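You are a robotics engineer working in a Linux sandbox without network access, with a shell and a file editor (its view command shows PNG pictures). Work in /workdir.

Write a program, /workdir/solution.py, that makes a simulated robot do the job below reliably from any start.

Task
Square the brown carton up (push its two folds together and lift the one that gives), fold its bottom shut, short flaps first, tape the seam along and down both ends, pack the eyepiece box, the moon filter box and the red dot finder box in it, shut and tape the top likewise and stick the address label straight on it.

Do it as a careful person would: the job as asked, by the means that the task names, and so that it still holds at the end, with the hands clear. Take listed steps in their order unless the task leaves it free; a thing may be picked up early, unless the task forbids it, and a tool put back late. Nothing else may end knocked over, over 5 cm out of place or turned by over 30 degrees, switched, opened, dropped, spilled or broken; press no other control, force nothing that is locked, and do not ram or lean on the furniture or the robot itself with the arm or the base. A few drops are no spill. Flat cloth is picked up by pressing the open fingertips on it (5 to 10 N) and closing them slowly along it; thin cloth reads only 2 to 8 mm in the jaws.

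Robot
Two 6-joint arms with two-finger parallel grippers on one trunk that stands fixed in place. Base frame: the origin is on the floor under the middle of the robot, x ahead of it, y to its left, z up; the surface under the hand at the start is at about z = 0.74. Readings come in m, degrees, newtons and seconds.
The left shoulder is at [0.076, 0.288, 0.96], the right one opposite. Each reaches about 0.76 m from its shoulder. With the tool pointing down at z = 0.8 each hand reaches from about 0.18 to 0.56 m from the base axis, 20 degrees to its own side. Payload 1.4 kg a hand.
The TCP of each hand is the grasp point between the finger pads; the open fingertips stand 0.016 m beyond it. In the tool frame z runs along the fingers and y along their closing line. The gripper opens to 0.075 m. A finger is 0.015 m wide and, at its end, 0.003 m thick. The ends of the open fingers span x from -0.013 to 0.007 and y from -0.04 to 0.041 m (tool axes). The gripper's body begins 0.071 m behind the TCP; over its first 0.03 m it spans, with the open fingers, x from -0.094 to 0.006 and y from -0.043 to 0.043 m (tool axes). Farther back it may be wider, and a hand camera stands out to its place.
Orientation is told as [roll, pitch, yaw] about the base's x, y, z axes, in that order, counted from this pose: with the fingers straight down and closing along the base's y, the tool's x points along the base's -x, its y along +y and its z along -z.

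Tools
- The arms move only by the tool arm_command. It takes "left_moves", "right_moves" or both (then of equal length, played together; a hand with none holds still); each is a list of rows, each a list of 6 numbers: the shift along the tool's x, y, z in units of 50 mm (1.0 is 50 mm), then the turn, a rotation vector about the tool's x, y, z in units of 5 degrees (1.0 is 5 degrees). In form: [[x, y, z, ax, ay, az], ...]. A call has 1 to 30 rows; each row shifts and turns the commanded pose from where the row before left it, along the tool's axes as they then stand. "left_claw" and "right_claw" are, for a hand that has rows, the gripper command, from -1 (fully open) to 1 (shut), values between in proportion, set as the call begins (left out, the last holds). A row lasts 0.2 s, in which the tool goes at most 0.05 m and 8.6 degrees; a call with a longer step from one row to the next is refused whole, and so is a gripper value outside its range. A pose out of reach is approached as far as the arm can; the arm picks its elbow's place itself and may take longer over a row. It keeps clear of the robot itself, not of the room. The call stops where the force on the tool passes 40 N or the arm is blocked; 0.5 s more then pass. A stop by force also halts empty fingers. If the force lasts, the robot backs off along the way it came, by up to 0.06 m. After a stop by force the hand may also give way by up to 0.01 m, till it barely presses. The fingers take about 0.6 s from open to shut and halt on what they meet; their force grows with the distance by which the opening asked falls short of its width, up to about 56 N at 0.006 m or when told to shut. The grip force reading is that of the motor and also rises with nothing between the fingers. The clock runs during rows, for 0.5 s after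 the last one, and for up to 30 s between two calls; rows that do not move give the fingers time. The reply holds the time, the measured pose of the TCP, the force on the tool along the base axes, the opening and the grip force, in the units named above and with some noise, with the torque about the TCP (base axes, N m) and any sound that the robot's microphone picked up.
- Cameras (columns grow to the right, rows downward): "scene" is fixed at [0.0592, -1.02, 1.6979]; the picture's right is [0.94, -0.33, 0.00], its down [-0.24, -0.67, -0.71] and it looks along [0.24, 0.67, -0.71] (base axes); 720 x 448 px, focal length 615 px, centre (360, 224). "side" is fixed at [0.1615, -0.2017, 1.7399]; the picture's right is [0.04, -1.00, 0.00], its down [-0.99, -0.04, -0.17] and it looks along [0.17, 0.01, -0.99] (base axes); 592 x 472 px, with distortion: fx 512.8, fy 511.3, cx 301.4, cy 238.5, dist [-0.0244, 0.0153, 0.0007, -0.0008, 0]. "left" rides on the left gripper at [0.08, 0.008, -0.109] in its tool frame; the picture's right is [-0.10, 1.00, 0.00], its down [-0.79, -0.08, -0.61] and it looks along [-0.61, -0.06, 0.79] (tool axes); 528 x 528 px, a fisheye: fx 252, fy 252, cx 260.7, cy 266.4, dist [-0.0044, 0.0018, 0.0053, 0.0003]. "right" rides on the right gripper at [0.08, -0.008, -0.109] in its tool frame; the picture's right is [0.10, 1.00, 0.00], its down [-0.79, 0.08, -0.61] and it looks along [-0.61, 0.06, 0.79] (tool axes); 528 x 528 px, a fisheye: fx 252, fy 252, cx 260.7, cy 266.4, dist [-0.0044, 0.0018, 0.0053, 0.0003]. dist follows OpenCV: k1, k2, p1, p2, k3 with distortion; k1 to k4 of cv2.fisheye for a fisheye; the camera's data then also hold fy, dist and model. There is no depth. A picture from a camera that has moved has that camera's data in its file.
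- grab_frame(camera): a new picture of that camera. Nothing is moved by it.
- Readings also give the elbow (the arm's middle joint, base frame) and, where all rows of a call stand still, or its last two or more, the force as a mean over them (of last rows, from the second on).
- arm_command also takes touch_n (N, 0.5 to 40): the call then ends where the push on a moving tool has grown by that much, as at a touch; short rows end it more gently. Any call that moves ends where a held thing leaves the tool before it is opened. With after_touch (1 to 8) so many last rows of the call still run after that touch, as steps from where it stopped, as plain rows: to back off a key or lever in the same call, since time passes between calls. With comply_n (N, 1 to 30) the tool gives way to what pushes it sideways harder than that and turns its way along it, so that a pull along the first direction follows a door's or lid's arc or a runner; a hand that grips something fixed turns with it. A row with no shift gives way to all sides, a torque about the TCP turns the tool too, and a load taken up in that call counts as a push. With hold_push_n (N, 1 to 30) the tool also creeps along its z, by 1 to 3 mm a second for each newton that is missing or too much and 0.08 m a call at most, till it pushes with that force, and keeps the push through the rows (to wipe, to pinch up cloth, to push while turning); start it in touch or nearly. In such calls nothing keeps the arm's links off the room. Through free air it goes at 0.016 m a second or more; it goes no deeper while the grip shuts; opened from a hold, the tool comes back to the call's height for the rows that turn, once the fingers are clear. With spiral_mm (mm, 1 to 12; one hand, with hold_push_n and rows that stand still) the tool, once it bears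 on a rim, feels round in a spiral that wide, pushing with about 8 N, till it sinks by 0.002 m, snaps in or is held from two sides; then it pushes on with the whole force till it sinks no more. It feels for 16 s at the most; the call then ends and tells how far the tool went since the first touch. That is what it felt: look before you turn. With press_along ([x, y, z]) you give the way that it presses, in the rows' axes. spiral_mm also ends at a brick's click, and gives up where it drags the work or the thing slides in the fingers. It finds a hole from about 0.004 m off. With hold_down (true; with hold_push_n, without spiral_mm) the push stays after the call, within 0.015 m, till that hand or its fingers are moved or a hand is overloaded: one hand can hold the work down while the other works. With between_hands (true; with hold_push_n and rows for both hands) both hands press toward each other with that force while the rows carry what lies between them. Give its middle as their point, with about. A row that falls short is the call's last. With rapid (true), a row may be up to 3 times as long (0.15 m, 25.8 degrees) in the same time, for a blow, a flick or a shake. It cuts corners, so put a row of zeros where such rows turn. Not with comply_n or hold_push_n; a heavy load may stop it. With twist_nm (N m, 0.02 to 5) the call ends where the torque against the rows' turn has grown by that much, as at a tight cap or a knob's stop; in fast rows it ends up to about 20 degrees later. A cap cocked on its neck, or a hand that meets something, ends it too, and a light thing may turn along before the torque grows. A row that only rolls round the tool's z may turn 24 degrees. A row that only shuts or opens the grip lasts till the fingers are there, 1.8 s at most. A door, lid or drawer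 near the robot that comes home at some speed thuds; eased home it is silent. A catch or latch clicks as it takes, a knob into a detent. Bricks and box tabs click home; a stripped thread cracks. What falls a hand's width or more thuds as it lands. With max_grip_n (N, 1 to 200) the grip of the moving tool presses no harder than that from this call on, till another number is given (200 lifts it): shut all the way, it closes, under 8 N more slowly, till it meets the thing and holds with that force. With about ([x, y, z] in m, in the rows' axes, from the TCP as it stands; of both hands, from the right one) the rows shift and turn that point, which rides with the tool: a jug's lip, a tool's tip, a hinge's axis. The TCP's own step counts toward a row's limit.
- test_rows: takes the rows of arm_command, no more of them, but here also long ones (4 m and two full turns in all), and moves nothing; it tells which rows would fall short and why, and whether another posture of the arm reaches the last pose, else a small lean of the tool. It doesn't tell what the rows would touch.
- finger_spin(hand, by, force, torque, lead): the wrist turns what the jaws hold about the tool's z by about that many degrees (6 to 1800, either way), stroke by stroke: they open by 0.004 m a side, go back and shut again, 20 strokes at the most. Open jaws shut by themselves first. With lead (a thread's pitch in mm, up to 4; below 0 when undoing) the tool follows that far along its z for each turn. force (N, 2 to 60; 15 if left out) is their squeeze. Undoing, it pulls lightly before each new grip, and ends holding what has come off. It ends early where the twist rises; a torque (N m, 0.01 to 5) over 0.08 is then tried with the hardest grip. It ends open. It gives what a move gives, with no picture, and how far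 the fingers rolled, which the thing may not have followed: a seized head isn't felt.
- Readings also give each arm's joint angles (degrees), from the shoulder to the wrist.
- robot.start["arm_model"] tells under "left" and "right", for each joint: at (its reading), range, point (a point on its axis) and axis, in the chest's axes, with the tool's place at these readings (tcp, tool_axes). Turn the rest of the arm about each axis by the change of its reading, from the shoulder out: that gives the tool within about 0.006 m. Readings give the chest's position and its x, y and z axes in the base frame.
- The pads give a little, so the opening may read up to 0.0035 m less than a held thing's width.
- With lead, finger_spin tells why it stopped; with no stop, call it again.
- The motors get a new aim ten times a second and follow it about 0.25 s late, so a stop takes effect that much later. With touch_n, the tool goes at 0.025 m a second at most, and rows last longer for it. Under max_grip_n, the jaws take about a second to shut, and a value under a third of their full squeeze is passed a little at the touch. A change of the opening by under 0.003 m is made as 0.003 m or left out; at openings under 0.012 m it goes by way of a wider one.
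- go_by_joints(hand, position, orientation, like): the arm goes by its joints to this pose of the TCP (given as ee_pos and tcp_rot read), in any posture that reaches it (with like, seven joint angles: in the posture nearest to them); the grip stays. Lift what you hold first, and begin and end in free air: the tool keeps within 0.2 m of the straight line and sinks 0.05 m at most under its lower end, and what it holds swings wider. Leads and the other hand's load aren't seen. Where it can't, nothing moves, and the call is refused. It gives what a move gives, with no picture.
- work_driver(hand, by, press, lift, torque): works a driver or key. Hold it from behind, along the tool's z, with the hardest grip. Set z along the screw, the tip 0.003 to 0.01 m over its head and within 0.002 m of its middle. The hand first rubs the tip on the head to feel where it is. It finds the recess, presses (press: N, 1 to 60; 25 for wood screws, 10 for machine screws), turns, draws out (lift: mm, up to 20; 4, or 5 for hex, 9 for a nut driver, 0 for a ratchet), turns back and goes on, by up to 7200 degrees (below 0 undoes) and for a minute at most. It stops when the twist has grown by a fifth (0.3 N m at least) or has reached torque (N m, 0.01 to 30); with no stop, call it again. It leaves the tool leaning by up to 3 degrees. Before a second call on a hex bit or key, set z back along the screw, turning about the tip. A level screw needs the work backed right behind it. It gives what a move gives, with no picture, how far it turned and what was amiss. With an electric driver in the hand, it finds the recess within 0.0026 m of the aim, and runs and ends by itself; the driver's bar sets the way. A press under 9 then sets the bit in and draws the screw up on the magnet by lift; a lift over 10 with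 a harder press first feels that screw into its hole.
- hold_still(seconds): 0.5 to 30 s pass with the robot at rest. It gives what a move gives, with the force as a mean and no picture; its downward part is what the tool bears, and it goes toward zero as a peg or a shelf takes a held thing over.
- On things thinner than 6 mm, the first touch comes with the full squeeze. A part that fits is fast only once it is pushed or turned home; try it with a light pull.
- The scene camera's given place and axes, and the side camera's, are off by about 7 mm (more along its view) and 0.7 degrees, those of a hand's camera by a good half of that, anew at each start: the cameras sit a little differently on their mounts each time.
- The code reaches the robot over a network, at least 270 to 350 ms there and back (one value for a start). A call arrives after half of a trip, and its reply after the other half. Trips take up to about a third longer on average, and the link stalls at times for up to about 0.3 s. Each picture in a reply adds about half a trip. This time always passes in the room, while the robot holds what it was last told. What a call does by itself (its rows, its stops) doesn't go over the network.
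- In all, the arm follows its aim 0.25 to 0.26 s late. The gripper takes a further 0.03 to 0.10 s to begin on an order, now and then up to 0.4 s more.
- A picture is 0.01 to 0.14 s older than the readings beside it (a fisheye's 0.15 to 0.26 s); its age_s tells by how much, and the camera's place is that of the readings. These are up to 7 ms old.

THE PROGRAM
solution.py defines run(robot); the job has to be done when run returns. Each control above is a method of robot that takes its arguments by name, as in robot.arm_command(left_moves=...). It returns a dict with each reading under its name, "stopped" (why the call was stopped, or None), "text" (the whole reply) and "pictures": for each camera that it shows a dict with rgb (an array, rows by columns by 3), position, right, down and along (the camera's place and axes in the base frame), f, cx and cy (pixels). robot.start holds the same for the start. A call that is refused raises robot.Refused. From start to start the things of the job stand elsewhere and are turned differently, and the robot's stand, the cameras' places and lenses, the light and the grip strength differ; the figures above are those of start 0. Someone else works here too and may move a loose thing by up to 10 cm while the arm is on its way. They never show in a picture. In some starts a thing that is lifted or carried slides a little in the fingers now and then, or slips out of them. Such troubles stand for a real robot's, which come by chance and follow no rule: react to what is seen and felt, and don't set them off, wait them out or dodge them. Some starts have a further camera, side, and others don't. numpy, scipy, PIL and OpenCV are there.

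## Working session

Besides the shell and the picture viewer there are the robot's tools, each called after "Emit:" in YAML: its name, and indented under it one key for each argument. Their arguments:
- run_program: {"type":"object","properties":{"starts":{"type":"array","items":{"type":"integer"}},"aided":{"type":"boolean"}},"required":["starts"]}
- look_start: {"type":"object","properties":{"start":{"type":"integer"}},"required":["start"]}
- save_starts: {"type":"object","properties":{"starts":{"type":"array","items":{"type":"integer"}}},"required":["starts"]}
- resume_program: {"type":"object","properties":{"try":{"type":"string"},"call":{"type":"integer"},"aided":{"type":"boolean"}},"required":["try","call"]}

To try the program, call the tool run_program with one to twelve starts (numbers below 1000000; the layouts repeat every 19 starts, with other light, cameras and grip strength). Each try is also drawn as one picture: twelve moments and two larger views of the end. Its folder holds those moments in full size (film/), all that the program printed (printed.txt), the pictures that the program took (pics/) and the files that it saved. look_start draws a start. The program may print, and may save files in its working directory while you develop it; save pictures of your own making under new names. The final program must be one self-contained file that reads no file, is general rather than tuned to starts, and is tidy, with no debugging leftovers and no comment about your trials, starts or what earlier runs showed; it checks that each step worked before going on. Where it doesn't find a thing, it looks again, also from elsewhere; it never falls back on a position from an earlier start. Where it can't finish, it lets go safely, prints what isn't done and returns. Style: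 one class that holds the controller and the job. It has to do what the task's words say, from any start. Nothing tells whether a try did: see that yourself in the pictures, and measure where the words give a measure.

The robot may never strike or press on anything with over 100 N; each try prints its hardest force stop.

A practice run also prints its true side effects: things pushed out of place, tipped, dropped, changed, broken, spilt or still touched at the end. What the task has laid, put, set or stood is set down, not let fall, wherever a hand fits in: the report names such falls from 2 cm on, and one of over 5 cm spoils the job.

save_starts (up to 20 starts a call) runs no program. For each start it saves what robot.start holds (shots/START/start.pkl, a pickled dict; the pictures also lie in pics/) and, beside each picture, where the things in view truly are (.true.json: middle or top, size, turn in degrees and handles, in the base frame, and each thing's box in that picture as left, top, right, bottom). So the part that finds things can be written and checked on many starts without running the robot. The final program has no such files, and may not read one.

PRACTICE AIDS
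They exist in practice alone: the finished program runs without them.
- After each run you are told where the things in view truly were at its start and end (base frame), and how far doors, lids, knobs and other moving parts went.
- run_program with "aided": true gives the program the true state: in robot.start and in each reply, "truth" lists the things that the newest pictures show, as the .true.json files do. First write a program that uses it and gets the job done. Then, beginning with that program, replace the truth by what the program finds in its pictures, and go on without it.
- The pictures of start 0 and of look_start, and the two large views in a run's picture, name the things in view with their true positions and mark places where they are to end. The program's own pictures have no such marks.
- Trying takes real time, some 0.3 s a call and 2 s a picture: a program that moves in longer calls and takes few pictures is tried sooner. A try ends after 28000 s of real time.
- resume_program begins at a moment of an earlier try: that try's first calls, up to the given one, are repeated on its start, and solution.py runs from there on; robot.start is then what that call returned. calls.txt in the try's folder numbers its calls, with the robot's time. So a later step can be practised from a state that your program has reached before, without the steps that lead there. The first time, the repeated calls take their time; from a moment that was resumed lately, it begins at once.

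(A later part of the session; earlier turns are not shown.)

```bash
cd /workdir; cat src/d_planning.py
```

```text
# ---------------------------------------------------------------- planning

ZERO = np.zeros(3)
JOINT_TRAVEL = vec(0.45, 0.4, 0.3, 0.33, 0.33, 0.3)
FEASIBLE = 30

# The point to be at. With a way, the fingertips lead along it; work holds the boxes of the thing being worked on.
Step = namedtuple("Step", "point way force twist work", defaults=(None, ZERO, np.eye(3), ()))


def orientations(step, spins):
    """Orientations of the tool, evenly spread between straight down and level."""
    return np.concatenate([turn(heading(azimuth), lean) @ turn(Z, np.arange(0, 360, 360 / spins)) @ TOOL_DOWN
                           for lean in np.arange(0, 89, step)
                           for azimuth in np.linspace(0, 360, max(1, int(360 * sin(lean) / step)), endpoint=False)])


ANY = orientations(9, 24)
ANY_LEAN = np.degrees(np.arccos(np.minimum(-ANY[:, 2, 2], 1)))


def apart(axes, other):
    """The angle between orientations."""
    return np.degrees(np.arccos(np.clip(((axes * other).sum((-1, -2)) - 1) / 2, -1, 1)))


def clearance(spheres, boxes):
    """The gap from each of an arm's spheres to the boxes. The last eight, above the elbow, can only meet the other arm."""
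    centres, radii = spheres
    gaps = distance(centres, boxes) - radii
    gaps[..., -8:] = 1
    return gaps


def between_spheres(own, other):
    """For each of the own spheres the gap to the nearest of the others."""
    (a, own_radii), (b, other_radii) = own, other
    a, b = np.float32(a), np.float32(b)
    squares = (a * a).sum(-1)[..., None] + (b * b).sum(-1)[..., None, :] - 2 * a @ np.swapaxes(b, -1, -2)
    return (np.sqrt(np.abs(squares)) - np.float32(other_radii)).min(-1) - own_radii


def forearm(spheres):
    """The spheres of the forearm and the elbow, which the robot keeps clear of its other arm even in commanded poses."""
    return spheres[0][..., -17:-8, :], spheres[1][-17:-8]


class Hand:
    """A hand with its opening and what it holds: a thing, given in the tool's frame, of some weight."""

    def __init__(self, name, calibration, width=0.0, held=None, weight=0.0):
        self.name, self.calibration, self.width, self.held, self.weight = name, calibration, width, held, weight
        self.tool = hand_spheres(name, width)
        if held:
            points = Outline(held, 0.03).of(held)[:, 0]
            self.tool = np.vstack([self.tool, np.c_[points, np.full(len(points), 0.002)]])

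    def set(self, width, held=None, weight=0.0):
        return Hand(self.name, self.calibration, width, held, weight)

    def spheres(self, joints):
        return arm_spheres(self.name, joints, self.tool)

    def order(self, joints):
        """The readings to ask for, so that the joints truly stand so under the load."""
        if self.held:
            arm = forward(self.name, joints)
            joints = joints + levers(arm, arm.tcp + arm.axes @ self.held.centre) @ Z * self.weight / JOINT_STIFFNESS
        return joints - self.calibration.offsets(self.name)


class Reach:
    """A hand that is to pass through steps, in one of the orientations offered, with a point of its tool."""

    def __init__(self, hand, steps, offered, dislike=0, at=ZERO, berth=0.012):
        self.hand, self.steps, self.offered, self.at, self.berth = hand, steps, offered, at, berth
        self.dislike = dislike + np.zeros(len(offered))
        self.axes, self.bias, self.cost = offered[0] if len(offered) == 1 else None, ZERO, np.inf

    def prefer(self, joints):
        """Prefers the orientations in which the first step is a short way from these joint angles."""
        way = norm((self.joints(self.steps[0], self.offered)[0] - joints) * JOINT_TRAVEL)
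        self.dislike = self.dislike + np.nan_to_num(way / 0.6) ** 2

    def shun(self, failed):
        """Dislikes the orientations near those of reaches in which this hand has failed."""
        for reach in failed:
            self.dislike = self.dislike + 6 * np.exp(-(apart(self.offered, reach.axes) / 25) ** 2) * (reach.hand.name == self.hand.name)

    def move_with(self, thing, moved):
        """Shifts and turns the steps along with a thing."""
        twist = moved.axes @ thing.axes.T
        self.steps = [step._replace(point=moved.centre + twist @ (step.point - thing.centre), twist=twist @ step.twist)
                      for step in self.steps]

    def working_point(self, step, axes):
        return axes @ self.at if step.way is None else fingertip(axes, step.way, self.hand.width)

    def joints(self, step, axes=None):
        """The joint angles at the step, and those from which the soft joints give way to them under its force."""
        axes, point = step.twist @ (self.axes if axes is None else axes), step.point + self.bias
        joints = inverse(self.hand.name, point - self.working_point(step, axes), axes)
        return joints, joints + levers(forward(self.hand.name, joints), point) @ step.force / JOINT_STIFFNESS

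    def strain(self):
        """What each orientation costs by dislike, by nearness to the joints' limits and by giving way."""
        cost, fit = np.full(len(self.offered), np.inf), np.flatnonzero(self.dislike < FEASIBLE)
        room, lag = np.full(len(fit), 90.0), np.zeros(len(fit))
        for step in self.steps:
            joints, pushing = self.joints(step, self.offered[fit])
            order = self.hand.order(pushing)
            room = np.minimum(room, np.minimum(leeway(self.hand.order(joints)), leeway(order) + 3))
            lag = np.maximum(lag, norm(forward(self.hand.name, order).tcp - forward(self.hand.name, joints).tcp))
            fit, room, lag = fit[room > 4], room[room > 4], lag[room > 4]
        cost[fit] = self.dislike[fit] + (np.maximum(18 - room, 0) / 6) ** 2 + (np.maximum(lag - 0.085, 0) / 0.022) ** 2
        return cost

    def postures(self, step, axes):
        """The arm's spheres at the step as it truly stands and as it is commanded."""
        joints, pushing = self.joints(step, axes)
        return self.hand.spheres(joints), self.hand.spheres(self.hand.order(pushing))

    def crowding(self, axes, boxes, others):
        """By how much the hand comes too near to the boxes, the work and the other arm, for each orientation."""
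        lacks = [np.zeros((len(axes), 1))]
        for i in range(max(len(places) for places in [self.steps] + others)):
            step = self.steps[min(i, len(self.steps) - 1)]
            spheres, commanded = self.postures(step, axes)
            berth = np.clip(0.13 * norm(spheres[0] - step.point) - 0.003, -0.003, self.berth)
            berth[..., -17:] = np.minimum(berth[..., -17:], 0.012)
            lacks.append(berth - clearance(spheres, boxes + list(step.work)))
            for other, other_commanded in (places[min(i, len(places) - 1)] for places in others):
                lacks += [self.berth - between_spheres(spheres, other), 0.012 - between_spheres(forearm(commanded), other_commanded),
                          0.012 - between_spheres(commanded, forearm(other_commanded))]
        return np.hstack(lacks).max(1)

    def choose(self, strain, boxes, others):
        order, best = np.argsort(strain), (FEASIBLE, None)
        for chunk in np.split(order, [8, 32, *range(96, len(order), 128)]):
            chunk = chunk[strain[chunk] < best[0] - 0.05]
            if len(chunk):
                cost = strain[chunk] + (self.crowding(self.offered[chunk], boxes, others) / 0.003) ** 2
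                best = min(best, (cost.min(), self.offered[chunk[cost.argmin()]]), key=lambda pair: pair[0])
        return best


def plan(reaches, boxes, parked=()):
    """Gives each reach its orientation and returns the cost, which is infinite if they cannot be done."""
    strains, least = {reach: reach.strain() for reach in reaches}, np.inf
    for order in itertools.permutations(reaches):
        others, choices = [[(spheres, spheres)] for spheres in parked], {}
        for reach in order:
            cost, axes = reach.choose(strains[reach], boxes, others)
            if axes is None:
                break
            choices[reach] = cost, axes
            others.append([reach.postures(step, axes) for step in reach.steps])
        if not choices:
            break
        if len(choices) == len(reaches) and sum(cost for cost, _ in choices.values()) < least:
            least = sum(cost for cost, _ in choices.values())
            for reach in reaches:
                reach.cost, reach.axes = choices[reach]
    return least


def resampled(path, count):
    lengths = np.r_[0, np.cumsum(norm(np.diff(path, axis=0) * JOINT_TRAVEL) + 1e-9)]
    return np.transpose([np.interp(np.linspace(0, lengths[-1], count), lengths, joint) for joint in np.transpose(path)])


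def route(hand, start, goal, boxes, other, berth, detour):
    """Joint angles that lead the hand through free air from start to goal, or None."""
    def gaps(joints):
        spheres = hand.spheres(joints)
        return spheres[0], np.minimum(clearance(spheres, boxes), between_spheres(spheres, other))

    def free(joints):
        centres, gap = gaps(joints)
        needed = np.min([0.1 * norm(centres - place) + room - 0.004 for place, room in ends], 0)
        return (gap > np.minimum(needed, berth)).all(-1)

    ends, nodes, chance = [gaps(start), gaps(goal)], [], np.random.default_rng(0)
    for arm in (forward(hand.name, start), forward(hand.name, goal)):
        for back, up in ((0.04, 0), (0.09, 0), (0, 0.05), (0, 0.11), (0, 0.18), (0.05, 0.05), (0.07, 0.12)):
            nodes.append(inverse(hand.name, arm.tcp - back * arm.axes[:, 2] + up * Z, arm.axes))
    high = [nodes[3], nodes[10], start, goal, inverse(hand.name, vec(0.3, 0.3 * SIDE[hand.name], 1.05), TOOL_DOWN)]
    high = np.array([node for node in high if np.isfinite(node).all()])
    scatter = chance.dirichlet(np.full(len(high), 0.5), 240) @ high + chance.normal(0, detour, (240, 6))
    nodes = np.vstack([nodes, scatter])
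    nodes = nodes[leeway(hand.order(nodes)) > 3]
    nodes = np.vstack([start, goal, nodes[free(nodes)][:int(300 * detour)]])
    lengths, checked = norm((nodes[:, None] - nodes) * JOINT_TRAVEL) + 0.03, set()
    while len(checked) < 2000 * detour:
        before, path = dijkstra(lengths, indices=1, return_predecessors=True)[1], [0]
        if before[0] < 0:
            break
        while path[-1] != 1:
            path.append(before[path[-1]])
        for edge in zip(path, path[1:]):
            if edge not in checked:
                checked.add(edge)
                if not free(np.linspace(*nodes[list(edge)], int(lengths[edge] / 0.018) + 2)).all():
                    lengths[edge] = lengths[edge[::-1]] = np.inf
                    break
        else:
            return nodes[path]
    return None
```

```bash
cd /workdir; cat src/e_strokes.py
```

```text
# ---------------------------------------------------------------- what the hands do to the carton

CORNER, FLAPS = 6, 7
FAR, LEFT_END, NEAR, RIGHT_END = range(4)
ENDS = LEFT_END, RIGHT_END
GROUND, OVERLAP = TABLE + PLY, 0.032
FOLDED = 39  # A long flap that rests at this angle can be pressed shut from above.
STANDING, RESTING = TABLE + HINGE[0] + FLAP, TABLE + LID


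def lying(carton, corner):
    """The carton on its long wall, with that wall where it is and the next one at this angle."""
    def rise(angle):
        return WIDTH / 2 * (heading(carton.yaw) * cos(angle) + Z * sin(angle))

    return carton.changed([0, 1, 2, CORNER], [*(carton.centre + rise(corner) - rise(carton.state[CORNER])), corner])


def folds(carton):
    """The middles of the fold that stays on the table and of the opposite one, which rises."""
    diagonal = carton.axes @ (LENGTH / 2 * X + WIDTH / 2 * heading(carton.state[CORNER]))
    return carton.centre - diagonal, carton.centre + diagonal


def flaps_at(carton, flaps, angle):
    return carton.changed([FLAPS + flap for flap in flaps], angle)


def leaning(about, angles, axes):
    """Each of the orientations, turned by each of the angles."""
    return (turn(about, np.array(angles, float))[:, None] @ axes).reshape(-1, 3, 3)


BOTH_WAYS = leaning(Z, (0, 180), TOOL_DOWN)


def dragging(hands, carton, target):
    """Two fingertips press on the flat carton and draw it to the target."""
    reaches = []
    for name, along in ((LEFT, -0.1), (RIGHT, 0.11)):
        start, end = (each.centre + along * heading(each.yaw) + 0.005 * Z for each in (carton, target))
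        steps = [Step(start + 0.03 * Z, -Z), Step(start, -Z), Step(start, -Z, -6 * Z),
                 Step(end, -Z, -6 * Z + 2 * unit(end - start)), Step(end, -Z), Step(end + 0.03 * Z, -Z)]
        reaches.append(Reach(hands[name].set(0), steps, ANY, ((1 + ANY[:, 2, 2]) / 0.15) ** 2))
    return reaches


def squaring(hands, carton, slant=-7):
    """One fingertip on the table pushes the low fold; the other, at a slant, pushes the opposite fold towards it and lifts it."""
    along, across, start = heading(carton.yaw), heading(carton.yaw + 90), carton.state[CORNER]
    steps, slanted = {}, turn(across, (slant - 6) * (start < 15))
    for name, fold, way in zip(HANDS, folds(carton) - vec(PLY, 0.008)[:, None] * Z, (along, -along)):
        steps[name] = [Step(fold - 0.013 * way + 0.025 * Z, -Z), Step(fold - 0.013 * way, -Z, -2.5 * Z)]
    steps[LEFT] += [steps[LEFT][1], steps[LEFT][1]._replace(force=3 * along - 2.5 * Z)]
    steps[RIGHT] += [Step(fold + shift * along + 0.001 * Z, -Z) for shift in (0.013, -0.013 - OVERLAP)]
    for corner, push, shift, lean in ((2, 12, 0, 0), (5, 14, 0, 0), (6.5, 22, 0, 0), (7, 27, 0, 0), (12, 25, 0, 0), (22, 18, 0, 0),
                                      (32, 13, 0, 0), (45, 10, 0, 0), (60, 6, 0, 0), (72, 4, 0, 0), (83, 3, 0, 2),
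                                      (83, 3, 0.001, 4), (86, 3, 0.07, 15), (100, 3, 0.1, 24), (114, 3, 0.1, 26)):
        low, high = folds(lying(carton, max(corner, start))) + shift * along
        push = min(push, 500 / start) * unit(high - low)
        steps[LEFT].append(Step(low + 0.014 * Z, along, push * (X + Y), turn(across, -lean)) if shift else
                           Step(low, along, push - 2 * Z, turn(across, -lean)))
        steps[RIGHT].append(Step(high - 0.008 * Z, -along, 0.4 * Z - push))
    steps[RIGHT][:9] = [step._replace(twist=slanted) for step in steps[RIGHT][:9]]
    pitches, reaches = np.arange(-16, 17, 4), []
    for name, lean in ((LEFT, -30), (RIGHT, 6)):
        offered = leaning(along, pitches, turn(across, lean) @ turn(Z, carton.yaw + 90) @ BOTH_WAYS)
        reaches.append(Reach(hands[name].set(0), steps[name], offered, np.repeat(pitches / 8, 2) ** 2, berth=0.008))
    return reaches


def overbending(hands, carton):
    """The fingers' slanted back takes the upper fold far past square; the other hand keeps the carton from sliding."""
    along, across, low, start = heading(carton.yaw), heading(carton.yaw + 90), folds(carton)[0], carton.state[CORNER]
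    stop, presser = [], []
    for corner, gap, force, lean, back, lift in (
            (start, 0.025, 0, 20, 0.02, 0.025), (start, 0.003, 0, 20, 0.01, 0), (start, 0, 1.5, 20, 0, 0),
            (max(start + 9, 80), 0, 3, 10, 0, 0), (95, 0, 4, 0, 0, 0), (110, 0, 5, -18, 0, 0), (110, 0, 5, -24, 0.02, 0.012),
            (112, 0, 5, -26, 0.14, 0.12), (125, 0, 6, -26, 0.15, 0.13), (138, 0, 6, -26, 0.15, 0.13),
            (115, 0, 1, -24, 0.15, 0.13), (90, 0.005, 0, -20, 0.15, 0.13), (80, 0.03, 0, -20, 0.15, 0.13)):
        bent, twist = lying(carton, corner), turn(across, lean)
        way = twist @ unit(-0.9 * along - Z)
        stop.append(Step(low - back * along + lift * Z, along, (force / 2 * along - 2 * Z) * (back == 0), work=bent.boxes))
        presser.append(Step(folds(bent)[1] - (PLY + gap) * way, None, force * way, twist))
    square_on, angles = turn(Z, carton.yaw) @ BOTH_WAYS[1], range(-24, 25, 6)
    offered = leaning(along, angles, leaning(Z, angles, square_on))
    return [Reach(hands[LEFT].set(0), stop, ANY, berth=0.004),
            Reach(hands[RIGHT].set(0), presser, offered, (apart(offered, square_on) / 12) ** 2, vec(-0.035, 0, -0.004))]


def between(start, end, share):
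    return start.changed(slice(6), start.state[:6] + share * (end.state[:6] - start.state[:6]))


def raising(start, end, bend):
    """The poses in which the carton is taken from lying to standing, at first with its upper flap bent out a little."""
    poses = []
    for share in np.linspace(0, 1, 7)[1:]:
        carton = between(start, end, share)
        roll = carton.state[5]
        poses.append(carton.changed(2, TABLE + (end.centre[2] - TABLE) * cos(roll) + (start.centre[2] - TABLE) * sin(roll) + 0.008))
    return [flaps_at(start, [NEAR], -bend), *poses, end]


def laying(start, end):
    """The poses in which the carton, tilted onto one of its open flaps, is drawn along and then rolled over that flap."""
    def on_foot(share, roll, lift=0.0):
        pose = between(start, end, share).changed(5, roll)
        return pose.changed(slice(3), (1 - share) * feet[0] + share * feet[1] - pose.axes @ foot + lift * Z)

    foot = vec(0, -WIDTH / 2 - PLY, STANDING - TABLE)
    feet = [(carton.centre + carton.axes @ foot) * (X + Y) + TABLE * Z for carton in (start, end)]
    return [on_foot(*pose) for pose in ((0, 180), (0.15, 170), (0.55, 164), (1, 160), (1, 150, -0.002), (1, 138, -0.003),
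                                        (1, 126, -0.003), (1, 113), (1, 100), (1, 90))]


def pinching(hand, cartons, flap, aside):
    """A hand takes a long flap by its free edge, holds it while the carton passes through these poses, and leaves."""
    def step(carton, out):
        centre, _, axes = carton.boxes[4 + flap]
        return Step(centre + axes @ vec(aside, 0, out), twist=axes * vec(1, -1, 1), work=carton.boxes)

    steps = [step(cartons[0], 0.065), *(step(carton, 0.018) for carton in cartons), step(cartons[-1], 0.065)]
    reach = Reach(hand.set(0.045), steps, leaning(Y, range(-77, 78, 7), BOTH_WAYS))
    wrist = np.degrees(reach.joints(steps[1], reach.offered)[0][:, 4])
    reach.dislike += np.nan_to_num(np.maximum(abs(wrist - 90) - 45, 0) / 10) ** 2
    return reach


def waiting(hand, work=()):
    """A hand that keeps out of the way on its own side."""
    return Reach(hand, [Step(vec(0.33, 0.33 * SIDE[hand.name] - 0.07, 1.03), work=work)], ANY, 1 + ANY[:, 2, 2], berth=0.03)


def squeezing(hands, cartons, pivot, follow):
    """Two fingertips take the carton by its short walls, between which it is free to swing, and carry it along."""
    reaches = []
    for name in HANDS:
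        side, steps, dislike = np.sign(cartons[0].axes[1, 0]) * SIDE[name], [], 0
        for carton, gap, push in [(cartons[0], 0.025, 0), (cartons[0], 0, 0), *((each, 0, 6.5) for each in cartons), (cartons[-1], 0.025, 0)]:
            centre, _, axes = carton.boxes[LEFT_END if side > 0 else RIGHT_END]
            inward, twist = axes[:, 1], turn(Z, follow * wrapped(carton.yaw - cartons[0].yaw))
            face = centre + axes @ vec(side * pivot[1], -PLY / 2, pivot[2])
            steps.append(Step(face - gap * inward, inward, push * (0.1 * Z - side * carton.axes[:, 0]), twist,
                              [Box(face + 0.1 * inward, vec(0.17 if pivot.any() else 0.09, 0.1, 0.17), axes)]))
            slant = np.abs(inward @ twist @ ANY)  # Only a corner of the fingertip lets the carton swing.
            dislike = np.maximum(dislike, (np.maximum(vec(0.25, 0.4, 0.6) - slant, 0) ** 2).sum(1) / (0.08 if pivot.any() else 0.2) ** 2)
        reaches.append(Reach(hands[name].set(0), steps, ANY, dislike))
    return reaches


class Fold(Reach):
    """A fingertip that folds an upper flap from where it stands to a goal. Open jaws push with a pad, which does not slip."""

    def __init__(self, hand, carton, flap, goal, radius, aside=0.0):
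        self.carton, self.flap, self.goal, self.radius, self.aside = carton, flap, goal, radius, aside
        self.start, self.out = carton.state[FLAPS + flap], -carton.boxes[flap].axes[:, 1]
        self.effort = 0.0 if flap in ENDS else 3.0  # The steps are planned for a stiff crease.
        steps = [self.step(self.start, 0.014, 0.028), self.step(self.start, 0.012)]
        steps += [self.step(angle) for angle in np.linspace(self.start + 15, goal, 5)]
        dislike = 0
        if hand.width:
            askew, lean = np.abs(np.cross(self.out, Z) @ ANY)[:, 1], -(self.out @ ANY)[:, 2]
            dislike = (askew / 0.25) ** 2 + ((lean - 0.35) / 0.12) ** 2 + (np.maximum(ANY_LEAN - 50, 0) / 8) ** 2
        super().__init__(hand, steps, ANY, dislike, berth=0.008)

    def step(self, angle, gap=0.0, beyond=0.0):
        boxes = flaps_at(self.carton, [self.flap], angle).boxes
        centre, _, axes = boxes[4 + self.flap]
        point = centre + axes @ vec(self.aside, PLY / 2 + gap, self.radius + beyond - FLAP / 2)
        force = np.interp(angle, (0, 15, 45, 80), (0.5, 6.5, 6, 3.5)) if self.start < 20 else 2.5
        force = -(force + self.effort) * (gap == 0) * (axes[:, 1] + np.interp(angle, (15, 50), (0.3, 0)) * Z)
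        return Step(point, -axes[:, 1], force, turn(axes[:, 0], np.interp(angle, (100, 150), (0, -16))), boxes)

    def working_point(self, step, axes):
        outward = axes[..., 1] * np.sign(axes[..., 1] @ self.out)[..., None]
        return fingertip(axes, step.way) + outward * (self.hand.width / 2 + 0.002 * (self.hand.width > 0))

    def angle(self, point):
        """The flap's angle when the fingertip is at the point."""
        centre, _, axes = flaps_at(self.carton, [self.flap], 0).boxes[4 + self.flap]
        _, out, up = (point - centre) @ axes + vec(0, PLY / 2, FLAP / 2)
        return np.degrees(np.arctan2(-out, up) + PLY / self.radius)


class Brace(Reach):
    """A fingertip across the carton from a fold, which takes that fold's push."""

    def __init__(self, hand, fold):
        opposite, self.fold = (fold.flap + 2) % 4, fold
        centre, _, axes = fold.carton.boxes[opposite]
        self.point = centre + axes @ vec(fold.aside, -PLY / 2, 0.07 if fold.carton.state[FLAPS + opposite] < 10 else 0.038)
        super().__init__(hand, [self.step(0, 0.016, 0.028), self.step(0, 0.012), self.step(20)], ANY,
                         (np.maximum(ANY_LEAN - 62, 0) / 8) ** 2, berth=0.008)

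    def step(self, angle, gap=0.0, beyond=0.0):
        way, pushing = self.fold.out, self.fold.step(angle, gap)
        return Step(self.point - gap * way + beyond * Z, way, -way * dot(pushing.force, way), work=pushing.work)


def folding(hands, carton, pusher, flap):
    """One hand folds a flap and the other braces the carton, so that their pushes cancel but for a twist towards square."""
    aside = np.clip(0.0008 * (90 - carton.state[CORNER]), -0.007, 0.007) * (flap in ENDS)
    fold = Fold(hands[pusher].set(0.03), carton, flap, 98 if flap in ENDS else 90, 0.06, aside)
    return [fold, Brace(hands[OTHER[pusher]].set(0), fold)]


def overfolding(hands, carton):
    """The two hands take both short flaps so far in that they spring back to level."""
    return [Fold(hands[name].set(0), carton, flap, 152, 0.053) for name, flap in zip(HANDS, ENDS)]


# ---------------------------------------------------------------- what the hands do with the tape gun and the goods

GUN_WEIGHT, HANDLE, GUN_OPENING, ROLLER_RADIUS = 4.5, 0.022, 0.056, 0.012
HOVER, PINCH = 0.012, vec(0, 0.016 - LABEL[1] / 2, 0)
TAPING_GRIP = vec(-0.05, -0.018, -0.005), turn(Y, -10) @ BOTH_WAYS[1]
TURNING_GRIP = vec(-0.085, -0.018, -0.005), BOTH_WAYS[0]
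# Along, across, above the table, and how far a box may dip. The short flaps swing in past the stack and over the flat box.
STOWAGE = {"eyepiece box": (0.005, 0.023, 0.012, [0]), "moon filter box": (-0.051, 0.041, 0.023, [0, 6, 12, 18]),
           "red dot finder box": (0, 0.015, 0.051, [0])}
STOWING_GRIPS = (0, 0.024), (8, 0.022), (13, 0.017), (17, 0.013)
END, TOP = LENGTH / 2 + PLY + ROLLER_RADIUS, LID + ROLLER_RADIUS


def in_tool(thing, tcp, axes):
    return thing.posed((thing.centre - tcp) @ axes, axes.T @ thing.axes)


def taking(hand, things, grip):
    """Down to the grip (a place and an orientation in the thing's frame) on the thing in each of these poses."""
    steps = [Step(thing.centre + thing.axes @ grip[0] + up * Z, twist=thing.axes, work=thing.boxes) for thing in things for up in (0.06, 0)]
    return Reach(hand, steps, grip[1][None], berth=0.008)


def placing(hand, things):
    """The held thing through these poses."""
    return Reach(hand, [Step(thing.centre, twist=thing.axes) for thing in things], hand.held.axes.T[None], at=hand.held.centre, berth=0.008)


def raised(thing, height):
    return thing.changed(2, thing.centre[2] + height)


def roller_step(carton, along, up, tilt, push=0.0, press=0.0):
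    """The gun's roller along the seam from the middle and above the top; the gun leans forward by the tilt."""
    seam, level = heading(carton.yaw), turn(Z, carton.yaw)
    return Step(carton.centre + along * seam + (TOP + up) * Z, None, push * seam - press * Z,
                level @ turn(Y, tilt) @ np.column_stack([-Z, -X, Y]))


def taping(hands, carton):
    """The gun's way up the first end and on, with the other hand on both flaps; then the rest, with it beside the seam."""
    def rolling(*steps):
        return Reach(gun, [roller_step(carton, *step) for step in steps], held.axes.T[None], at=held.centre + held.axes @ ROLLER)

    def holding(along, across, press, push=0, way=-Z):
        point = carton.centre + level @ vec(along, across, LID)
        return [Step(point + 0.075 * Z, way), Step(point + 0.007 * Z, way, -0.5 * press * Z), Step(point, way, level @ vec(push, 0, -press), work=shut)]

    level, shut = turn(Z, carton.yaw), flaps_at(carton, range(4), 90).boxes
    held = hands[RIGHT].held or in_tool(Thing(gun_parts, ZERO), *TAPING_GRIP)
    gun = hands[RIGHT].set(HANDLE, held, GUN_WEIGHT)
    gun.tool = np.vstack([gun.tool, [*(held.centre + held.axes @ BUTT), 0.036]])  # The robot keeps wide of its other arm.
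    ready = holding(0.078, -0.1, 0)[0]
    return ([rolling((-END - 0.025, 0.015, -10), (-END - 0.025, -0.07, -10), (-END, -0.07, -10, 7), (-END, -0.047, -10, 7, -2),
                     (-END, -0.024, -10, 7, -2), (-END, -0.018, -10, 1.5), (0.022 - END, 0.001, -10, 0.5),
                     (0.027 - END, 0, -10, 1, 6), (-0.05, 0, -4, 0.7, 7)),
             Reach(hands[LEFT].set(0.072), holding(0.055, 0, 14, way=None), leaning(level[:, 1], range(-60, 61, 6), level @ BOTH_WAYS),
                   at=vec(-0.003, 0, TIP + 0.003))],
            [rolling((-0.05, 0, -4, 1, 7), (0, 0, 15, 1, 7), (0.04, 0, 30, 1, 7), (0.075, 0, 42, 1, 7),
                     (END - ROLLER_RADIUS - 0.005, 0, 42, 0, 6), (END, -0.026, 49), (END, -0.026, 49, -6.5, 1), (END, -0.076, 49, -6.5, 2),
                     (END, -0.07, 32, -4), (END, -0.065, 22, -4), (END + 0.025, -0.055, 36)),
             Reach(hands[LEFT].set(0), [ready] * 3 + holding(0.078, -0.055, 12.5, 2.5), ANY)])


def box_grip(box, lean, inset):
    """A grip on the upper sides of a box, this far from the end that is on the side of the hand's camera."""
    size = box.state[6:]
    return vec(0, size[1] / 2 - min(inset, size[1] / 4), size[2] / 2 + 0.004 + 0.0002 * max(lean, 0)), turn(X, lean) @ np.column_stack([Y, X, -Z])


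def stowing(hand, carton, along, across, bottom, dips):
    """Ways to lower the held box across the carton, with the camera outside on the far side, each after what it costs."""
    size, end, side = hand.held.state[6:], np.sign(hand.held.axes[0, 1]), np.sign(carton.axes[:, 1] @ (carton.centre - vec(0.06, 0.3, 0)))
    for tilt, dip in itertools.product((0, -4, 4, -9, 9, -15, 15, -21, 21), dips):
        z = TABLE + bottom + size[2] / 2 * cos(tilt) + size[0] / 2 * abs(sin(tilt))
        poses = [hand.held.changed(slice(6), (*(carton.centre + carton.axes @ vec(along, side * across * share, 0))[:2], height,
                                              carton.yaw + 90 - 90 * side * end, tilt + more * np.sign(tilt), end * dip))
                 for share, height, more in ((0.3, 0.975, 15), (1, 0.87, 6), (1, z + HOVER, 0))]
        yield (tilt / 10) ** 2 + (dip / 18) ** 2, placing(hand, poses)


def label_grip(azimuth, flip):
    """An orientation, in the label's axes, of jaws that close on its faces."""
    return turn(Z, azimuth) @ turn(Y, flip) @ np.column_stack([-X, Z, Y])


def by_free_end(hand, label, grip, places, pitches, work=()):
    """Fingers at places (back, up) from the label's free end, which they bend up by one of the pitches."""
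    steps = [Step(label.centre + label.axes @ (PINCH - back * grip[:, 2] + up * Z), twist=label.axes, work=work) for back, up in places]
    return Reach(hand, steps, leaning(X, -pitches, grip), ((pitches - pitches[0]) / 25) ** 2, TIP * Z, 0.008)


def peeling(hand, feeder, grip):
    return by_free_end(hand.set(0.036), feeder, grip, ((0.04, 0), (0, 0), (0.002, 0.022), (0.025, 0.1)), np.arange(10, 46, 5), feeder.boxes[1:])


def labelling(hand, label, grip):
    """Fingers that lay the label down, its far end first, and draw back from it."""
    return by_free_end(hand.set(0), label, grip, ((-0.005, 0.11), (-0.005, 0.05), (-0.002, 0.028), (0, 0.016), (0.035, 0.018), (0.06, 0.06)),
                       np.arange(20, 46, 5))


def pressing(hand, label, places, force):
    """Open fingertips that press on the label at each of the places along it."""
    steps = []
    for along in places:
        point = label.centre + along * label.axes[:, 1]
        steps += [Step(point + 0.018 * Z), Step(point, force=-force * Z), Step(point + 0.018 * Z)]
    offered = leaning(label.axes[:, 0], range(-48, 49, 6), turn(Z, label.yaw + 90) @ BOTH_WAYS)
    return Reach(hand.set(0.04), steps, offered, ((1 + offered[:, 2, 2]) / 0.2) ** 2, vec(-0.003, 0, TIP))
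```

```bash
cd /workdir; cat dev/devjob.py; cat tools/s.sh tools/t.sh; tail -30 runs/075_start115/trace.txt | cut -c1-220; cat runs/075_start115/printed.txt | tail -5
```

```text
"""Development wrapper: logging, saved views, checkpoints."""
import sys, os, pickle, time, json
sys.path.insert(0,'/workdir/dev')
from job import *
np.set_printoptions(precision=3,suppress=True,linewidth=200)
def mm(v,k=1000): return ','.join(f'{x*k:.0f}' for x in np.ravel(v))
class Dev(Job):
    def __init__(s,robot):
        s.fake=type(robot).__name__=='Fake'; s.n=0; s.T={}; s.last={}; s.t0=time.process_time(); s.w0=time.time(); s.stage=None; s.scores=[]
        s.resumed=robot.start.get('time',1)>0.01 and os.path.exists('/workdir/dev/resume.txt')
        if s.resumed:
            tr,n=open('/workdir/dev/resume.txt').read().split(); s.__dict__.update(pickle.load(open(f'/workdir/runs/{tr}/state{n}.pkl','rb'))); s.robot=robot; s.last={}
            s.fake=type(robot).__name__=='Fake'; s.t0=time.process_time(); s.w0=time.time()
            if 'left_ee_pos' in robot.start: s.reading=robot.start
            [s.__dict__.setdefault(k,v) for k,v in dict(load=None,begun=(),failed=(),packed=[]).items()]
        else: super().__init__(robot)
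        s.absorb(s.reading); s.changes()
    def absorb(s,r):
        s.seen=[]
        for t in r.get('truth') or []: k=t['name'].replace('brown carton ',''); s.T[k]=t; s.seen.append(k)
    def call(s,control,**k):
        r=super().call(control,**k); s.n+=1; s.absorb(r)
        if not s.fake:
            with open('log.pkl','ab') as f: pickle.dump((s.n,control,dict(s.aim),{k:v for k,v in r.items() if k!='pictures'}),f)
            if control=='arm_command':
                s.note(s.state(),False)
                for l in r['text'].split('\n'):
                    if not l.startswith(('time','left_','right_','chest','left joints allow','right joints allow','stops so far')): s.note('     > '+l[:200],'rip' not in l)
        return r
    def note(s,txt,show=True):
        if show and (s.fake or txt.startswith(('UNFIN','CRASH','  label'))): print(txt)
        if not s.fake:
            with open('trace.txt','a') as f: f.write(txt+'\n')
    def caller(s):
        f=sys._getframe(1); o=[]
        while f: o.append(f.f_code.co_name); f=f.f_back
        return [n for n in o if n not in('caller','state','call','move','follow','carry_on','<genexpr>','withdraw','begin','approach','<dictcomp>')][0][:6]
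    def state(s):
        o=f'[{s.n}] {s.reading["time"]:.0f} {s.caller()}'
        for h in HANDS:
            a=s.arm(h); e=forward(h,s.read_joints(h)).tcp-forward(h,s.aim[h]).tcp
            o+=f' |{h[0]} {mm(a.tcp)} e{mm(e)} F{mm(s.reading[h+"_force"],1)} w{s.reading[h+"_grip_width"]*1000:.0f}'
        for h in HANDS:
            H=s.hands[h].held; nm=H and (H.parts is gun_parts and 'red tape gun' or H.colour is None and 'address label' or [k for k,v in GOODS.items() if v[1]==H.colour][:1] and [k for k,v in GOODS.items() if v[1]==H.colour][0])
            if nm and nm in s.seen:
                a=s.arm(h); t=s.T[nm]; o+=' held '+mm((vec(*t['centre'])-a.tcp)@a.axes-H.centre)
                if 'handles' in t: o+=' hd '+mm((vec(*t['handles'][0])-a.tcp)@a.axes-H.centre-H.axes@vec(-.093,-.018,0))
        return o+' '+s.changes()
    def changes(s):
        o=[]
        for k in s.seen:
            t=s.T[k]
            if k in('inside','back wall') or 'centre' not in t: continue
            v=(round(t['now']),) if 'now' in t else (*[round(x*1000) for x in t['centre']],round(t.get('yaw',0)),t.get('tilt',0))
            n='W' if k.endswith('wall') else (k[0]+k.split()[1][0].upper() if 'now' in t else {'brown carton':'C','red tape gun':'G'}.get(k,k[:5]))
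            key=n if n=='W' else k
            if key not in s.last: s.last[key]=v
            if max(abs(a-b) for a,b in zip(v,s.last[key]))>1: o.append(n+'='+','.join(map(str,v))); s.last[key]=v
        return ' '.join(o)
    def view(s,camera):
        v=super().view(camera)
        if not s.fake:
            os.makedirs('my',exist_ok=True); p=dict(s.reading['pictures'][camera]); cv2.imwrite(f'my/{s.n:03d}_{camera}.png',p.pop('rgb')[...,::-1])
            pickle.dump((p,v.joints,v.readings,{k:s.T[k] for k in s.seen},s.things),open(f'my/{s.n:03d}_{camera}.pkl','wb'))
        return v
    def mark(s,stage):
        s.stage=stage; s.note(f'== {s.n} {stage} t={s.reading["time"]:.0f} cpu={time.process_time()-s.t0:.0f} wall={time.time()-s.w0:.0f}')
        s.save()
    def save(s):
        if s.fake and isinstance(s.stage,int): os.makedirs('/tmp/dry',exist_ok=True); pickle.dump(s,open(f'/tmp/dry/{s.robot.n}_{s.stage}.pkl','wb'))
        if not s.fake: pickle.dump({k:({a:b for a,b in v.items() if a!='pictures'} if k=='reading' else v) for k,v in s.__dict__.items() if k not in('robot','located')},open(f'state{s.n}.pkl','wb'))
    def truth_carton(s):
        """centre, yaw and angles from the aided truth"""
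        T=s.T; g=lambda k:vec(*T[k]['centre']); c=(g('brown carton')+g('back wall'))/2
        return c,T['brown carton']['yaw'],T['left wall']['now']
    def track(s,*g,**k):
        if s.fake:
            s.carton=g[0]; s.look(g[0].centre+.03*Z,k.get('sides',SIDES),k.get('away',.21)); return
        s.scores=[]
        try: return super().track(*g,**k)
        finally:
            try:
                c,yaw,W=s.truth_carton(); t=s.carton; fl={k[0]+k.split()[1][0].upper():round(v['now']) for k,v in s.T.items() if 'flap' in k and abs(v['now'])>4}
                s.note(f'  track {s.n} sc{mm(s.scores,100)} at {mm(t.centre)} y{t.yaw:.0f} err {mm(t.centre-c)} y{wrapped(t.yaw-yaw,180):.1f} W{t.state[6]:.0f}/{W:.0f} fl {mm(t.state[7:11],1)} {fl} guess {mm(t.centre-g[0].centre)} y{t.yaw-g[0].yaw:.0f}')
            except Exception as e: s.note(f'  track ? {e!r}')
            s.save()
    def find(s,name,hand):
        if s.fake: s.look(s.things[name].centre,{hand:SIDES[hand]},.17); return
        try: super().find(name,hand)
        finally: s.cmp('find',name); s.save()
    def aim_at(s,name,reach):
        if s.fake: s.settle({reach:reach.steps[0]}); return s.things[name]
        r=None
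        try: r=super().aim_at(name,reach); return r
        finally: s.cmp(f'stayed {r is not None}',name,f' aim {mm((s.located[0].centre-s.things[name].centre)[:2])} y{s.located[0].yaw-s.things[name].yaw:.0f}')
    def stow(s,name):
        if s.fake:
            s.find(name,LEFT); s.lower_in(name); s.track(s.carton,sides={LEFT:Z}); s.packed.append(ZERO); del s.things[name]; return
        try: super().stow(name)
        finally:
            c,yaw,W=s.truth_carton(); A=turn(Z,s.carton.yaw+wrapped(yaw-s.carton.yaw,180)); t=s.T[name]
            s.note(f"  stowed {s.n} {name[:3]} sc{s.located[1]*100:.0f} seen {mm(s.packed[-1][:2]) if s.packed else ''} true {mm(((vec(*t['centre'])-c)@A)[:2])} z{(t['centre'][2]-TABLE)*1000:.0f} y{wrapped(t['yaw']-yaw,90):.0f} t{t.get('tilt',0)}")
    def cmp(s,what,name,more=''):
        t=s.things[name]; T=s.T.get({'gun':'red tape gun','feeder':'address label'}.get(name,name))
        s.note(f'  {what} {s.n} {name[:4]} sc{s.located[1]*100:.0f} at {mm(t.centre)} y{t.yaw:.0f}'+(f' err {mm(t.centre-T["centre"])} y{wrapped(t.yaw-T["yaw"],180):.1f}' if T else '')+more)
    def grip(s,hand,*a):
        r=super().grip(hand,*a)
        if s.fake and hand.held: s.reading[hand.name+'_grip_width']=r=hand.width
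        return r
    def check_hold(s):
        if not s.fake: super().check_hold()
    def find_carton(s,*a):
        r=super().find_carton(*a); s.scores.append(r[1]); return r
    def sight(s,views):
        t=super().sight(views); loc=t.locate
        def locate(*a,**k): r=loc(*a,**k); s.located=r; return r
        t.locate=locate; return t
    def taped(s):
        if s.fake: s.track(s.carton); return True
        red=Sight.redder; L=[]
        def spy(*a): L.append(red(*a)); return 1
        Sight.redder=spy; c=s.carton
        try: super().taped()
        finally: Sight.redder=red
        s.note('  taped '+mm(L,100)); return min(L)>.2
    def shows_label(s,label,sight):
        if s.fake: return False
        r=super().shows_label(label,sight); s.note(f'  shows {r}'); return r
    def check_label(s):
        if s.fake: return
        try: super().check_label()
        finally:
            t=s.T['address label'] if 'address label' in s.T else None; l,sc=s.located
            s.note(f'  label sc{sc:.2f} skew {wrapped(l.yaw-s.carton.yaw-90,180):.1f} at {mm((l.centre-s.carton.centre)@s.carton.axes)}'+(f' true skew {wrapped(t["yaw"]-s.T["brown carton"]["yaw"]-90,180):.1f} z{mm(t["foot_top_z"])}' if t else ''))
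    def survey(s):
        if s.fake:
            s.things.update(pickle.load(open('/workdir/dev/layouts.pkl','rb'))[s.robot.n%19]); c=s.things['sign'].centre+vec(-.385,.63,0)
            s.things.update(table=Thing(table_parts,c),wall=Thing(wall_parts,c)); return
        try: super().survey()
        finally:
            o='  survey'
            for k,n in(('eyepiece box',)*2,('gun','red tape gun'),('feeder','address label')):
                if n in s.T and k in s.things: o+=f' {k[:3]} {mm(s.things[k].centre[:2]-s.T[n]["centre"][:2])} y{wrapped(s.things[k].yaw-s.T[n]["yaw"],180):.0f}'
            if 'carton' in s.things: o+=f' car {mm((s.carton.centre-s.truth_carton()[0])[:2])} sign {mm(s.things["sign"].centre[:2])}'
            s.note(o)
    def begin(s,*reaches):
        d=lambda r:'-' if r.axes is None else f'{r.hand.name[0]}{r.cost:.1f}/t{np.degrees(np.arccos(-r.axes[2,2])):.0f}a{np.degrees(np.arctan2(-r.axes[1,2],-r.axes[0,2])):.0f}c{np.degrees(np.arctan2(r.axes[1,0],r.axes[0,0])):.0f}'
        s.note(f'  {s.n} {s.caller()} '+' '.join(map(d,reaches)),99>max(r.cost for r in reaches)>(4 if s.fake else 7))
        super().begin(*reaches)
    def face(s,*a):
        n=s.n; super().face(*a)
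        if s.n==n: s.note(f'UNFIN no look {n} {s.caller()}')
    def follow(s,steps,*a,**k):
        if s.fake: steps={r:[x._replace(force=ZERO) for x in (p[:1] if s.caller()=='push_f' and len(p)==2 else p)] for r,p in steps.items()}
        return super().follow(steps,*a,**k)
    def go(s,first=None,last=99):
        """steps by index, from the one after the saved stage"""
        S=s.steps(); first=(s.stage+1 if isinstance(s.stage,int) else 0) if first is None else first
        for i in range(first,min(last+1,len(S))):
            try:
                if not s.do(*S[i]): s.note(f'UNFINISHED {i} {S[i][0]}'); return False
            except Exception as e:
                import traceback; s.note(traceback.format_exc(),False); s.note(f'CRASH {i}: {e!r} at '+' < '.join(f'{f.name}:{f.lineno}' for f in traceback.extract_tb(e.__traceback__)[::-1][:4])); return False
            s.mark(i)
        return True
    def let_go(s):
        e=sys.exc_info()[1]; s.note(f'  let go at {s.n}',False)
        if not s.fake: print('   at',s.n)
        if s.fake: raise KeyError('dry')
        super().let_go()
    def swing(s,cartons,pivot,*a):
        s.note(f'  swing to {mm(cartons[-1].centre)} y{cartons[-1].yaw:.0f}'); super().swing(cartons,pivot,*a)
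    def bend(s,ways,seconds):
        ang=Fold.angle
        def spy(f,p):
            a=ang(f,p)
            if not s.fake: s.note(f'[{s.n}]   est {a:.0f} eff {f.effort:.1f} bias {mm(f.bias@f.carton.boxes[f.flap].axes)}',False)
            return a
        Fold.angle=spy
        try: super().bend(ways,seconds)
        finally: Fold.angle=ang
    def roll_onto_top(s,gun,*a):
        try: super().roll_onto_top(gun,*a)
        except Unfinished:
            if not s.fake: raise
    def roll_off_top(s,gun,e):
        if s.fake: return s.roll(gun,[e])
        try: super().roll_off_top(gun,e)
        finally: s.note(f'  edge {s.n} bias {mm(gun.bias@s.carton.axes)}',False)
    def true_roller(s):
        T=s.T; g=lambda k:vec(*T[k]['centre'])
        c=(g('brown carton')+g('back wall'))/2; x=unit((g('left wall')-g('right wall'))*(X+Y)); x*=np.sign(x[1]); A=np.column_stack([x,np.cross(Z,x),Z]); c[2]=s.carton.centre[2]
        G=s.held(RIGHT).axes; gc=g('red tape gun'); w=vec(*T['red tape gun']['handles'][0])-gc
        G=Rotation.align_vectors([unit(w)],[unit(G@vec(-.093,-.018,0))])[0].as_matrix()@G
        return (gc+G@ROLLER-c)@A
    def line_up(s,*guns):
        if s.fake: return s.face(s.where(guns[0],guns[0].steps[0])+.04*Z,{LEFT: heading(s.carton.yaw) + 0.8 * Z}, 0.2)
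        s.save(); c,g,sc,r=super().line_up(*guns); b=(r-s.carton.centre)@s.carton.axes
        o=f'  lineup {s.n} sc{mm(sc,100)} seen {mm((g.centre-c.centre)@c.axes-b)} turn {mm(g.state[3:6],1)}'
        if 'red tape gun' in s.T: o+=f' true {mm(s.true_roller()-b)}'
        s.note(o)
    def fix(s,i,v): s.carton=s.carton.changed(i,v)
#!/bin/sh
# s.sh RUN_start [FROM TO] : only the summary lines of a trace
awk -v a=${2:-0} -v b=${3:-9999} '{ if (match($0,/^\[[0-9]+\]/)) n=substr($0,2,RLENGTH-2)+0; else if (n>=a && n<=b) print }' /workdir/runs/$1/trace.txt | grep -v "heard: rip" | sed -E "s/'//g; s/: /:/g; s/ guess.*//; s/\{.*(lB|fB|bB|rB|lT|fT|bT|rT).*\}/&/; s/cpu.*//; s/  +/ /g" | cut -c1-${4:-130}
#!/bin/sh
# t.sh RUN_start FROM TO : trace lines between two call numbers
awk -v a=$2 -v b=$3 '{ if (match($0,/^\[[0-9]+\]/)) n=substr($0,2,RLENGTH-2)+0; if (n>=a && n<=b) print }' /workdir/runs/$1/trace.txt | sed 's/ w0//g; s/-0\b/0/g' | cut -c1-${4:-190}
[72] 189 bend |l 402,-167,944 e5,-6,29 F-1,0,4 w30 |r 496,-295,950 e0,3,0 F2,-2,-0 w0 lB=84
[72]   est 85 eff -0.8 bias -0,0,-3
[73] 190 bend |l 402,-166,923 e6,-9,21 F1,-1,3 w30 |r 496,-295,946 e-1,2,-5 F3,-1,-0 w0 lB=104 W=88
[73]   est 107 eff -0.7 bias -1,-0,-3
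[75] 194 bend |l 393,-150,1011 e1,-0,9 F-3,3,-2 w30 |r 505,-308,972 e-1,1,2 F-4,3,-1 w0 lB=56
[76] 197 travel |l 381,-94,1074 e-0,-4,-6 F0,-0,1 w30 |r 343,-244,1086 e4,-0,1 F2,-0,1 w0 
  track 79 sc63 at 429,-193,866 y125 err -1,1,0 y0.4 W88/87 fl 1,56,0,2 {'lB': 56} guess 2,1,0 y-0
  79 bend r4.1/t54a-124c-164 l0.0/t27a70c59
[80] 202 travel |l 361,-73,941 e-1,-1,7 F0,0,1 w0 |r 489,-290,1021 e-3,0,0 F-2,1,-2 w30 
[81] 204 settle |l 364,-77,913 e1,-1,8 F1,0,0 w0 |r 487,-288,991 e0,-1,2 F2,-1,1 w30 
[82] 205 bend |l 374,-92,913 e-15,22,-10 F-6,6,-0 w0 |r 470,-269,985 e19,-20,-2 F4,-4,1 w30 C=364,-234,868,-56,90 rB=14 W=86
[82]   est 17 eff 0.0 bias 0,-0,2
[83] 207 bend |l 374,-91,914 e-14,21,-15 F0,1,2 w0 |r 467,-256,980 e26,-23,3 F4,-6,2 w30 rB=29
[83]   est 30 eff -0.7 bias 5,3,4
[84] 208 bend |l 370,-88,914 e-9,14,-9 F-2,3,2 w0 |r 463,-244,975 e27,-21,7 F4,-5,3 w30 C=366,-230,868,-53,90 rB=38
[84]   est 39 eff -1.0 bias 6,6,5
[85] 209 bend |l 370,-87,913 e-6,8,-3 F-2,3,2 w0 |r 458,-236,969 e26,-17,10 F3,-4,3 w30 C=365,-229,866,-53,90 rB=48 bB=-2
[85]   est 51 eff -0.7 bias 4,8,6
[86] 210 bend |l 369,-85,913 e-5,4,3 F0,1,1 w0 |r 451,-227,964 e23,-10,14 F4,-2,4 w30 rB=58
[86]   est 60 eff -0.3 bias 2,10,7
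[87] 211 bend |l 370,-84,913 e-6,4,3 F-3,3,0 w0 |r 448,-224,957 e23,-7,17 F1,-2,5 w30 rB=66
[87]   est 68 eff 0.3 bias -0,9,7
[88] 213 bend |l 369,-84,913 e-4,4,5 F-4,4,0 w0 |r 446,-224,948 e24,-5,19 F2,-0,4 w30 rB=75
[88]   est 76 eff 1.2 bias -2,9,7
[89] 214 bend |l 368,-84,912 e-3,2,6 F-2,2,1 w0 |r 439,-221,937 e20,1,24 F2,-0,4 w30 C=363,-231,866,-53,90 rB=87 fB=-4 fT=3
[89]   est 89 eff 1.9 bias -3,9,7
[90] 215 bend |l 369,-83,910 e-2,0,5 F-0,-0,1 w0 |r 440,-224,925 e15,3,21 F1,1,4 w30 rB=99
[90]   est 101 eff 2.3 bias -1,8,6
[92] 219 bend |l 359,-70,928 e0,-4,-5 F1,-2,0 w0 |r 458,-243,1001 e-0,-2,-9 F0,0,-0 w30 rB=53 fB=-1
[93] 221 travel |l 346,-98,1066 e2,0,-5 F1,-1,2 w0 |r 345,-243,1085 e2,0,-6 F-0,0,-0 w30 
```

```bash
cd /workdir; tools/s.sh 075_start121 130 400 170
```

```text
 track 149 sc60 at 449,-156,866 y130 err -1,3,0 y-0.0 W87/87 fl 53,88,1,89 {lB:90, bB:52, rB:90}
 149 bend r2.7/t36a-168c-63 l0.1/t45a116c174
 track 168 sc66 at 455,-157,866 y131 err -2,1,0 y-0.6 W89/89 fl 51,89,50,88 {lB:89, fB:50, bB:52, rB:88}
== 168 4 t=450 
 find 171 gun sc59 at 560,-510,769 y-0 err -1,1,0 y0.6
 171 park l0.6/t18a150c-179
 172 take r2.0/t0a-180c180
 stayed True 178 gun sc66 at 560,-510,769 y-0 err -1,1,0 y0.6 aim 0,-3 y-1
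 183 put rinf/t0a-152c180
 find 194 gun sc58 at 511,-488,769 y57 err -1,3,0 y1.5
 194 park l0.0/t18a150c-179
 195 take r3.0/t10a-180c-0
 stayed True 200 gun sc77 at 511,-488,769 y57 err -1,3,0 y1.5 aim -1,-1 y-1
 204 lay_ta r1.5/t10a178c-0 l1.3/t36a131c131
 lineup 210 sc63,51 seen -21,6,1 turn -0,1,-0 true 3,6,3
 210 lay_ta l1.3/t36a131c131
 lineup 227 sc51,28 seen 20,-12,1 turn 0,-0,1 true 5,7,5
 227 lay_ta l0.9/t63a95c141
 edge 236 bias -8,-2,-2
 > heard:snap
 242 put rinf/t10a178c-0
 track 254 sc28,54 at 497,-145,866 y154 err -5,1,0 y-0.3 W90/88 fl 78,90,88,90 {lB:90, fB:90, bB:90, rB:90}
 taped 73,73,72,72,69,62,54,51,55,3
 let go at 254
 track 259 sc54 at 499,-143,866 y154 err -4,2,0 y0.0 W89/88 fl 89,90,89,90 {lB:90, fB:90, bB:90, rB:90}
 track 263 sc58 at 500,-143,866 y154 err -3,3,0 y-0.3 W89/88 fl 80,90,78,90 {lB:90, fB:90, bB:90, rB:90}
 taped 72,72,70,69,63,58,49,72,76,6
 swing to 460,-180,866 y125
 263 swing l0.6/t54a169c-151 r9.2/t72a-109c158
 track 278 sc58 at 454,-181,866 y126 err -4,1,0 y-0.5 W89/88 fl 89,90,89,90 {lB:90, fB:90, bB:90, rB:90}
 find 281 gun sc57 at 507,-492,769 y56 err -3,1,0 y-0.2
 281 park l0.6/t18a180c-104
 282 take r6.4/t10a-180c-0
 stayed True 288 gun sc76 at 507,-492,769 y56 err -3,1,0 y-0.2 aim 1,1 y-0
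 294 lay_ta r7.5/t10a-179c-0 l2.3/t36a126c126
 lineup 299 sc49,49 seen 13,1,2 turn -3,1,-1 true 2,7,-0
 299 lay_ta l2.3/t36a126c126
 lineup 316 sc46,47 seen -18,11,1 turn -0,1,0 true 3,9,1
 316 lay_ta l2.1/t72a99c166
 edge 326 bias 3,-9,-4
 > heard:snap
 332 put rinf/t10a-179c-0
 track 348 sc21,36,18,38 at 513,-97,866 y89 err -33,29,0 y88.0 W90/88 fl 90,90,90,90 {lB:90, fB:90, bB:90, rB:90}
 taped 2,1,0,0,0,0,17,0,0,0
 let go at 348
 track 357 sc35,36,36,32 at 513,-97,866 y89 err -33,29,0 y88.0 W90/88 fl 90,90,90,90 {lB:90, fB:90, bB:90, rB:90}
 let go at 357
 track 366 sc35,35,31,32 at 513,-97,866 y89 err -33,29,0 y88.0 W90/88 fl 90,90,90,90 {lB:90, fB:90, bB:90, rB:90}
 let go at 366
 track 375 sc36,36,32,32 at 513,-97,866 y89 err -33,29,0 y88.0 W90/88 fl 90,90,90,90 {lB:90, fB:90, bB:90, rB:90}
 let go at 375
UNFINISHED 5 tape the bottom
```

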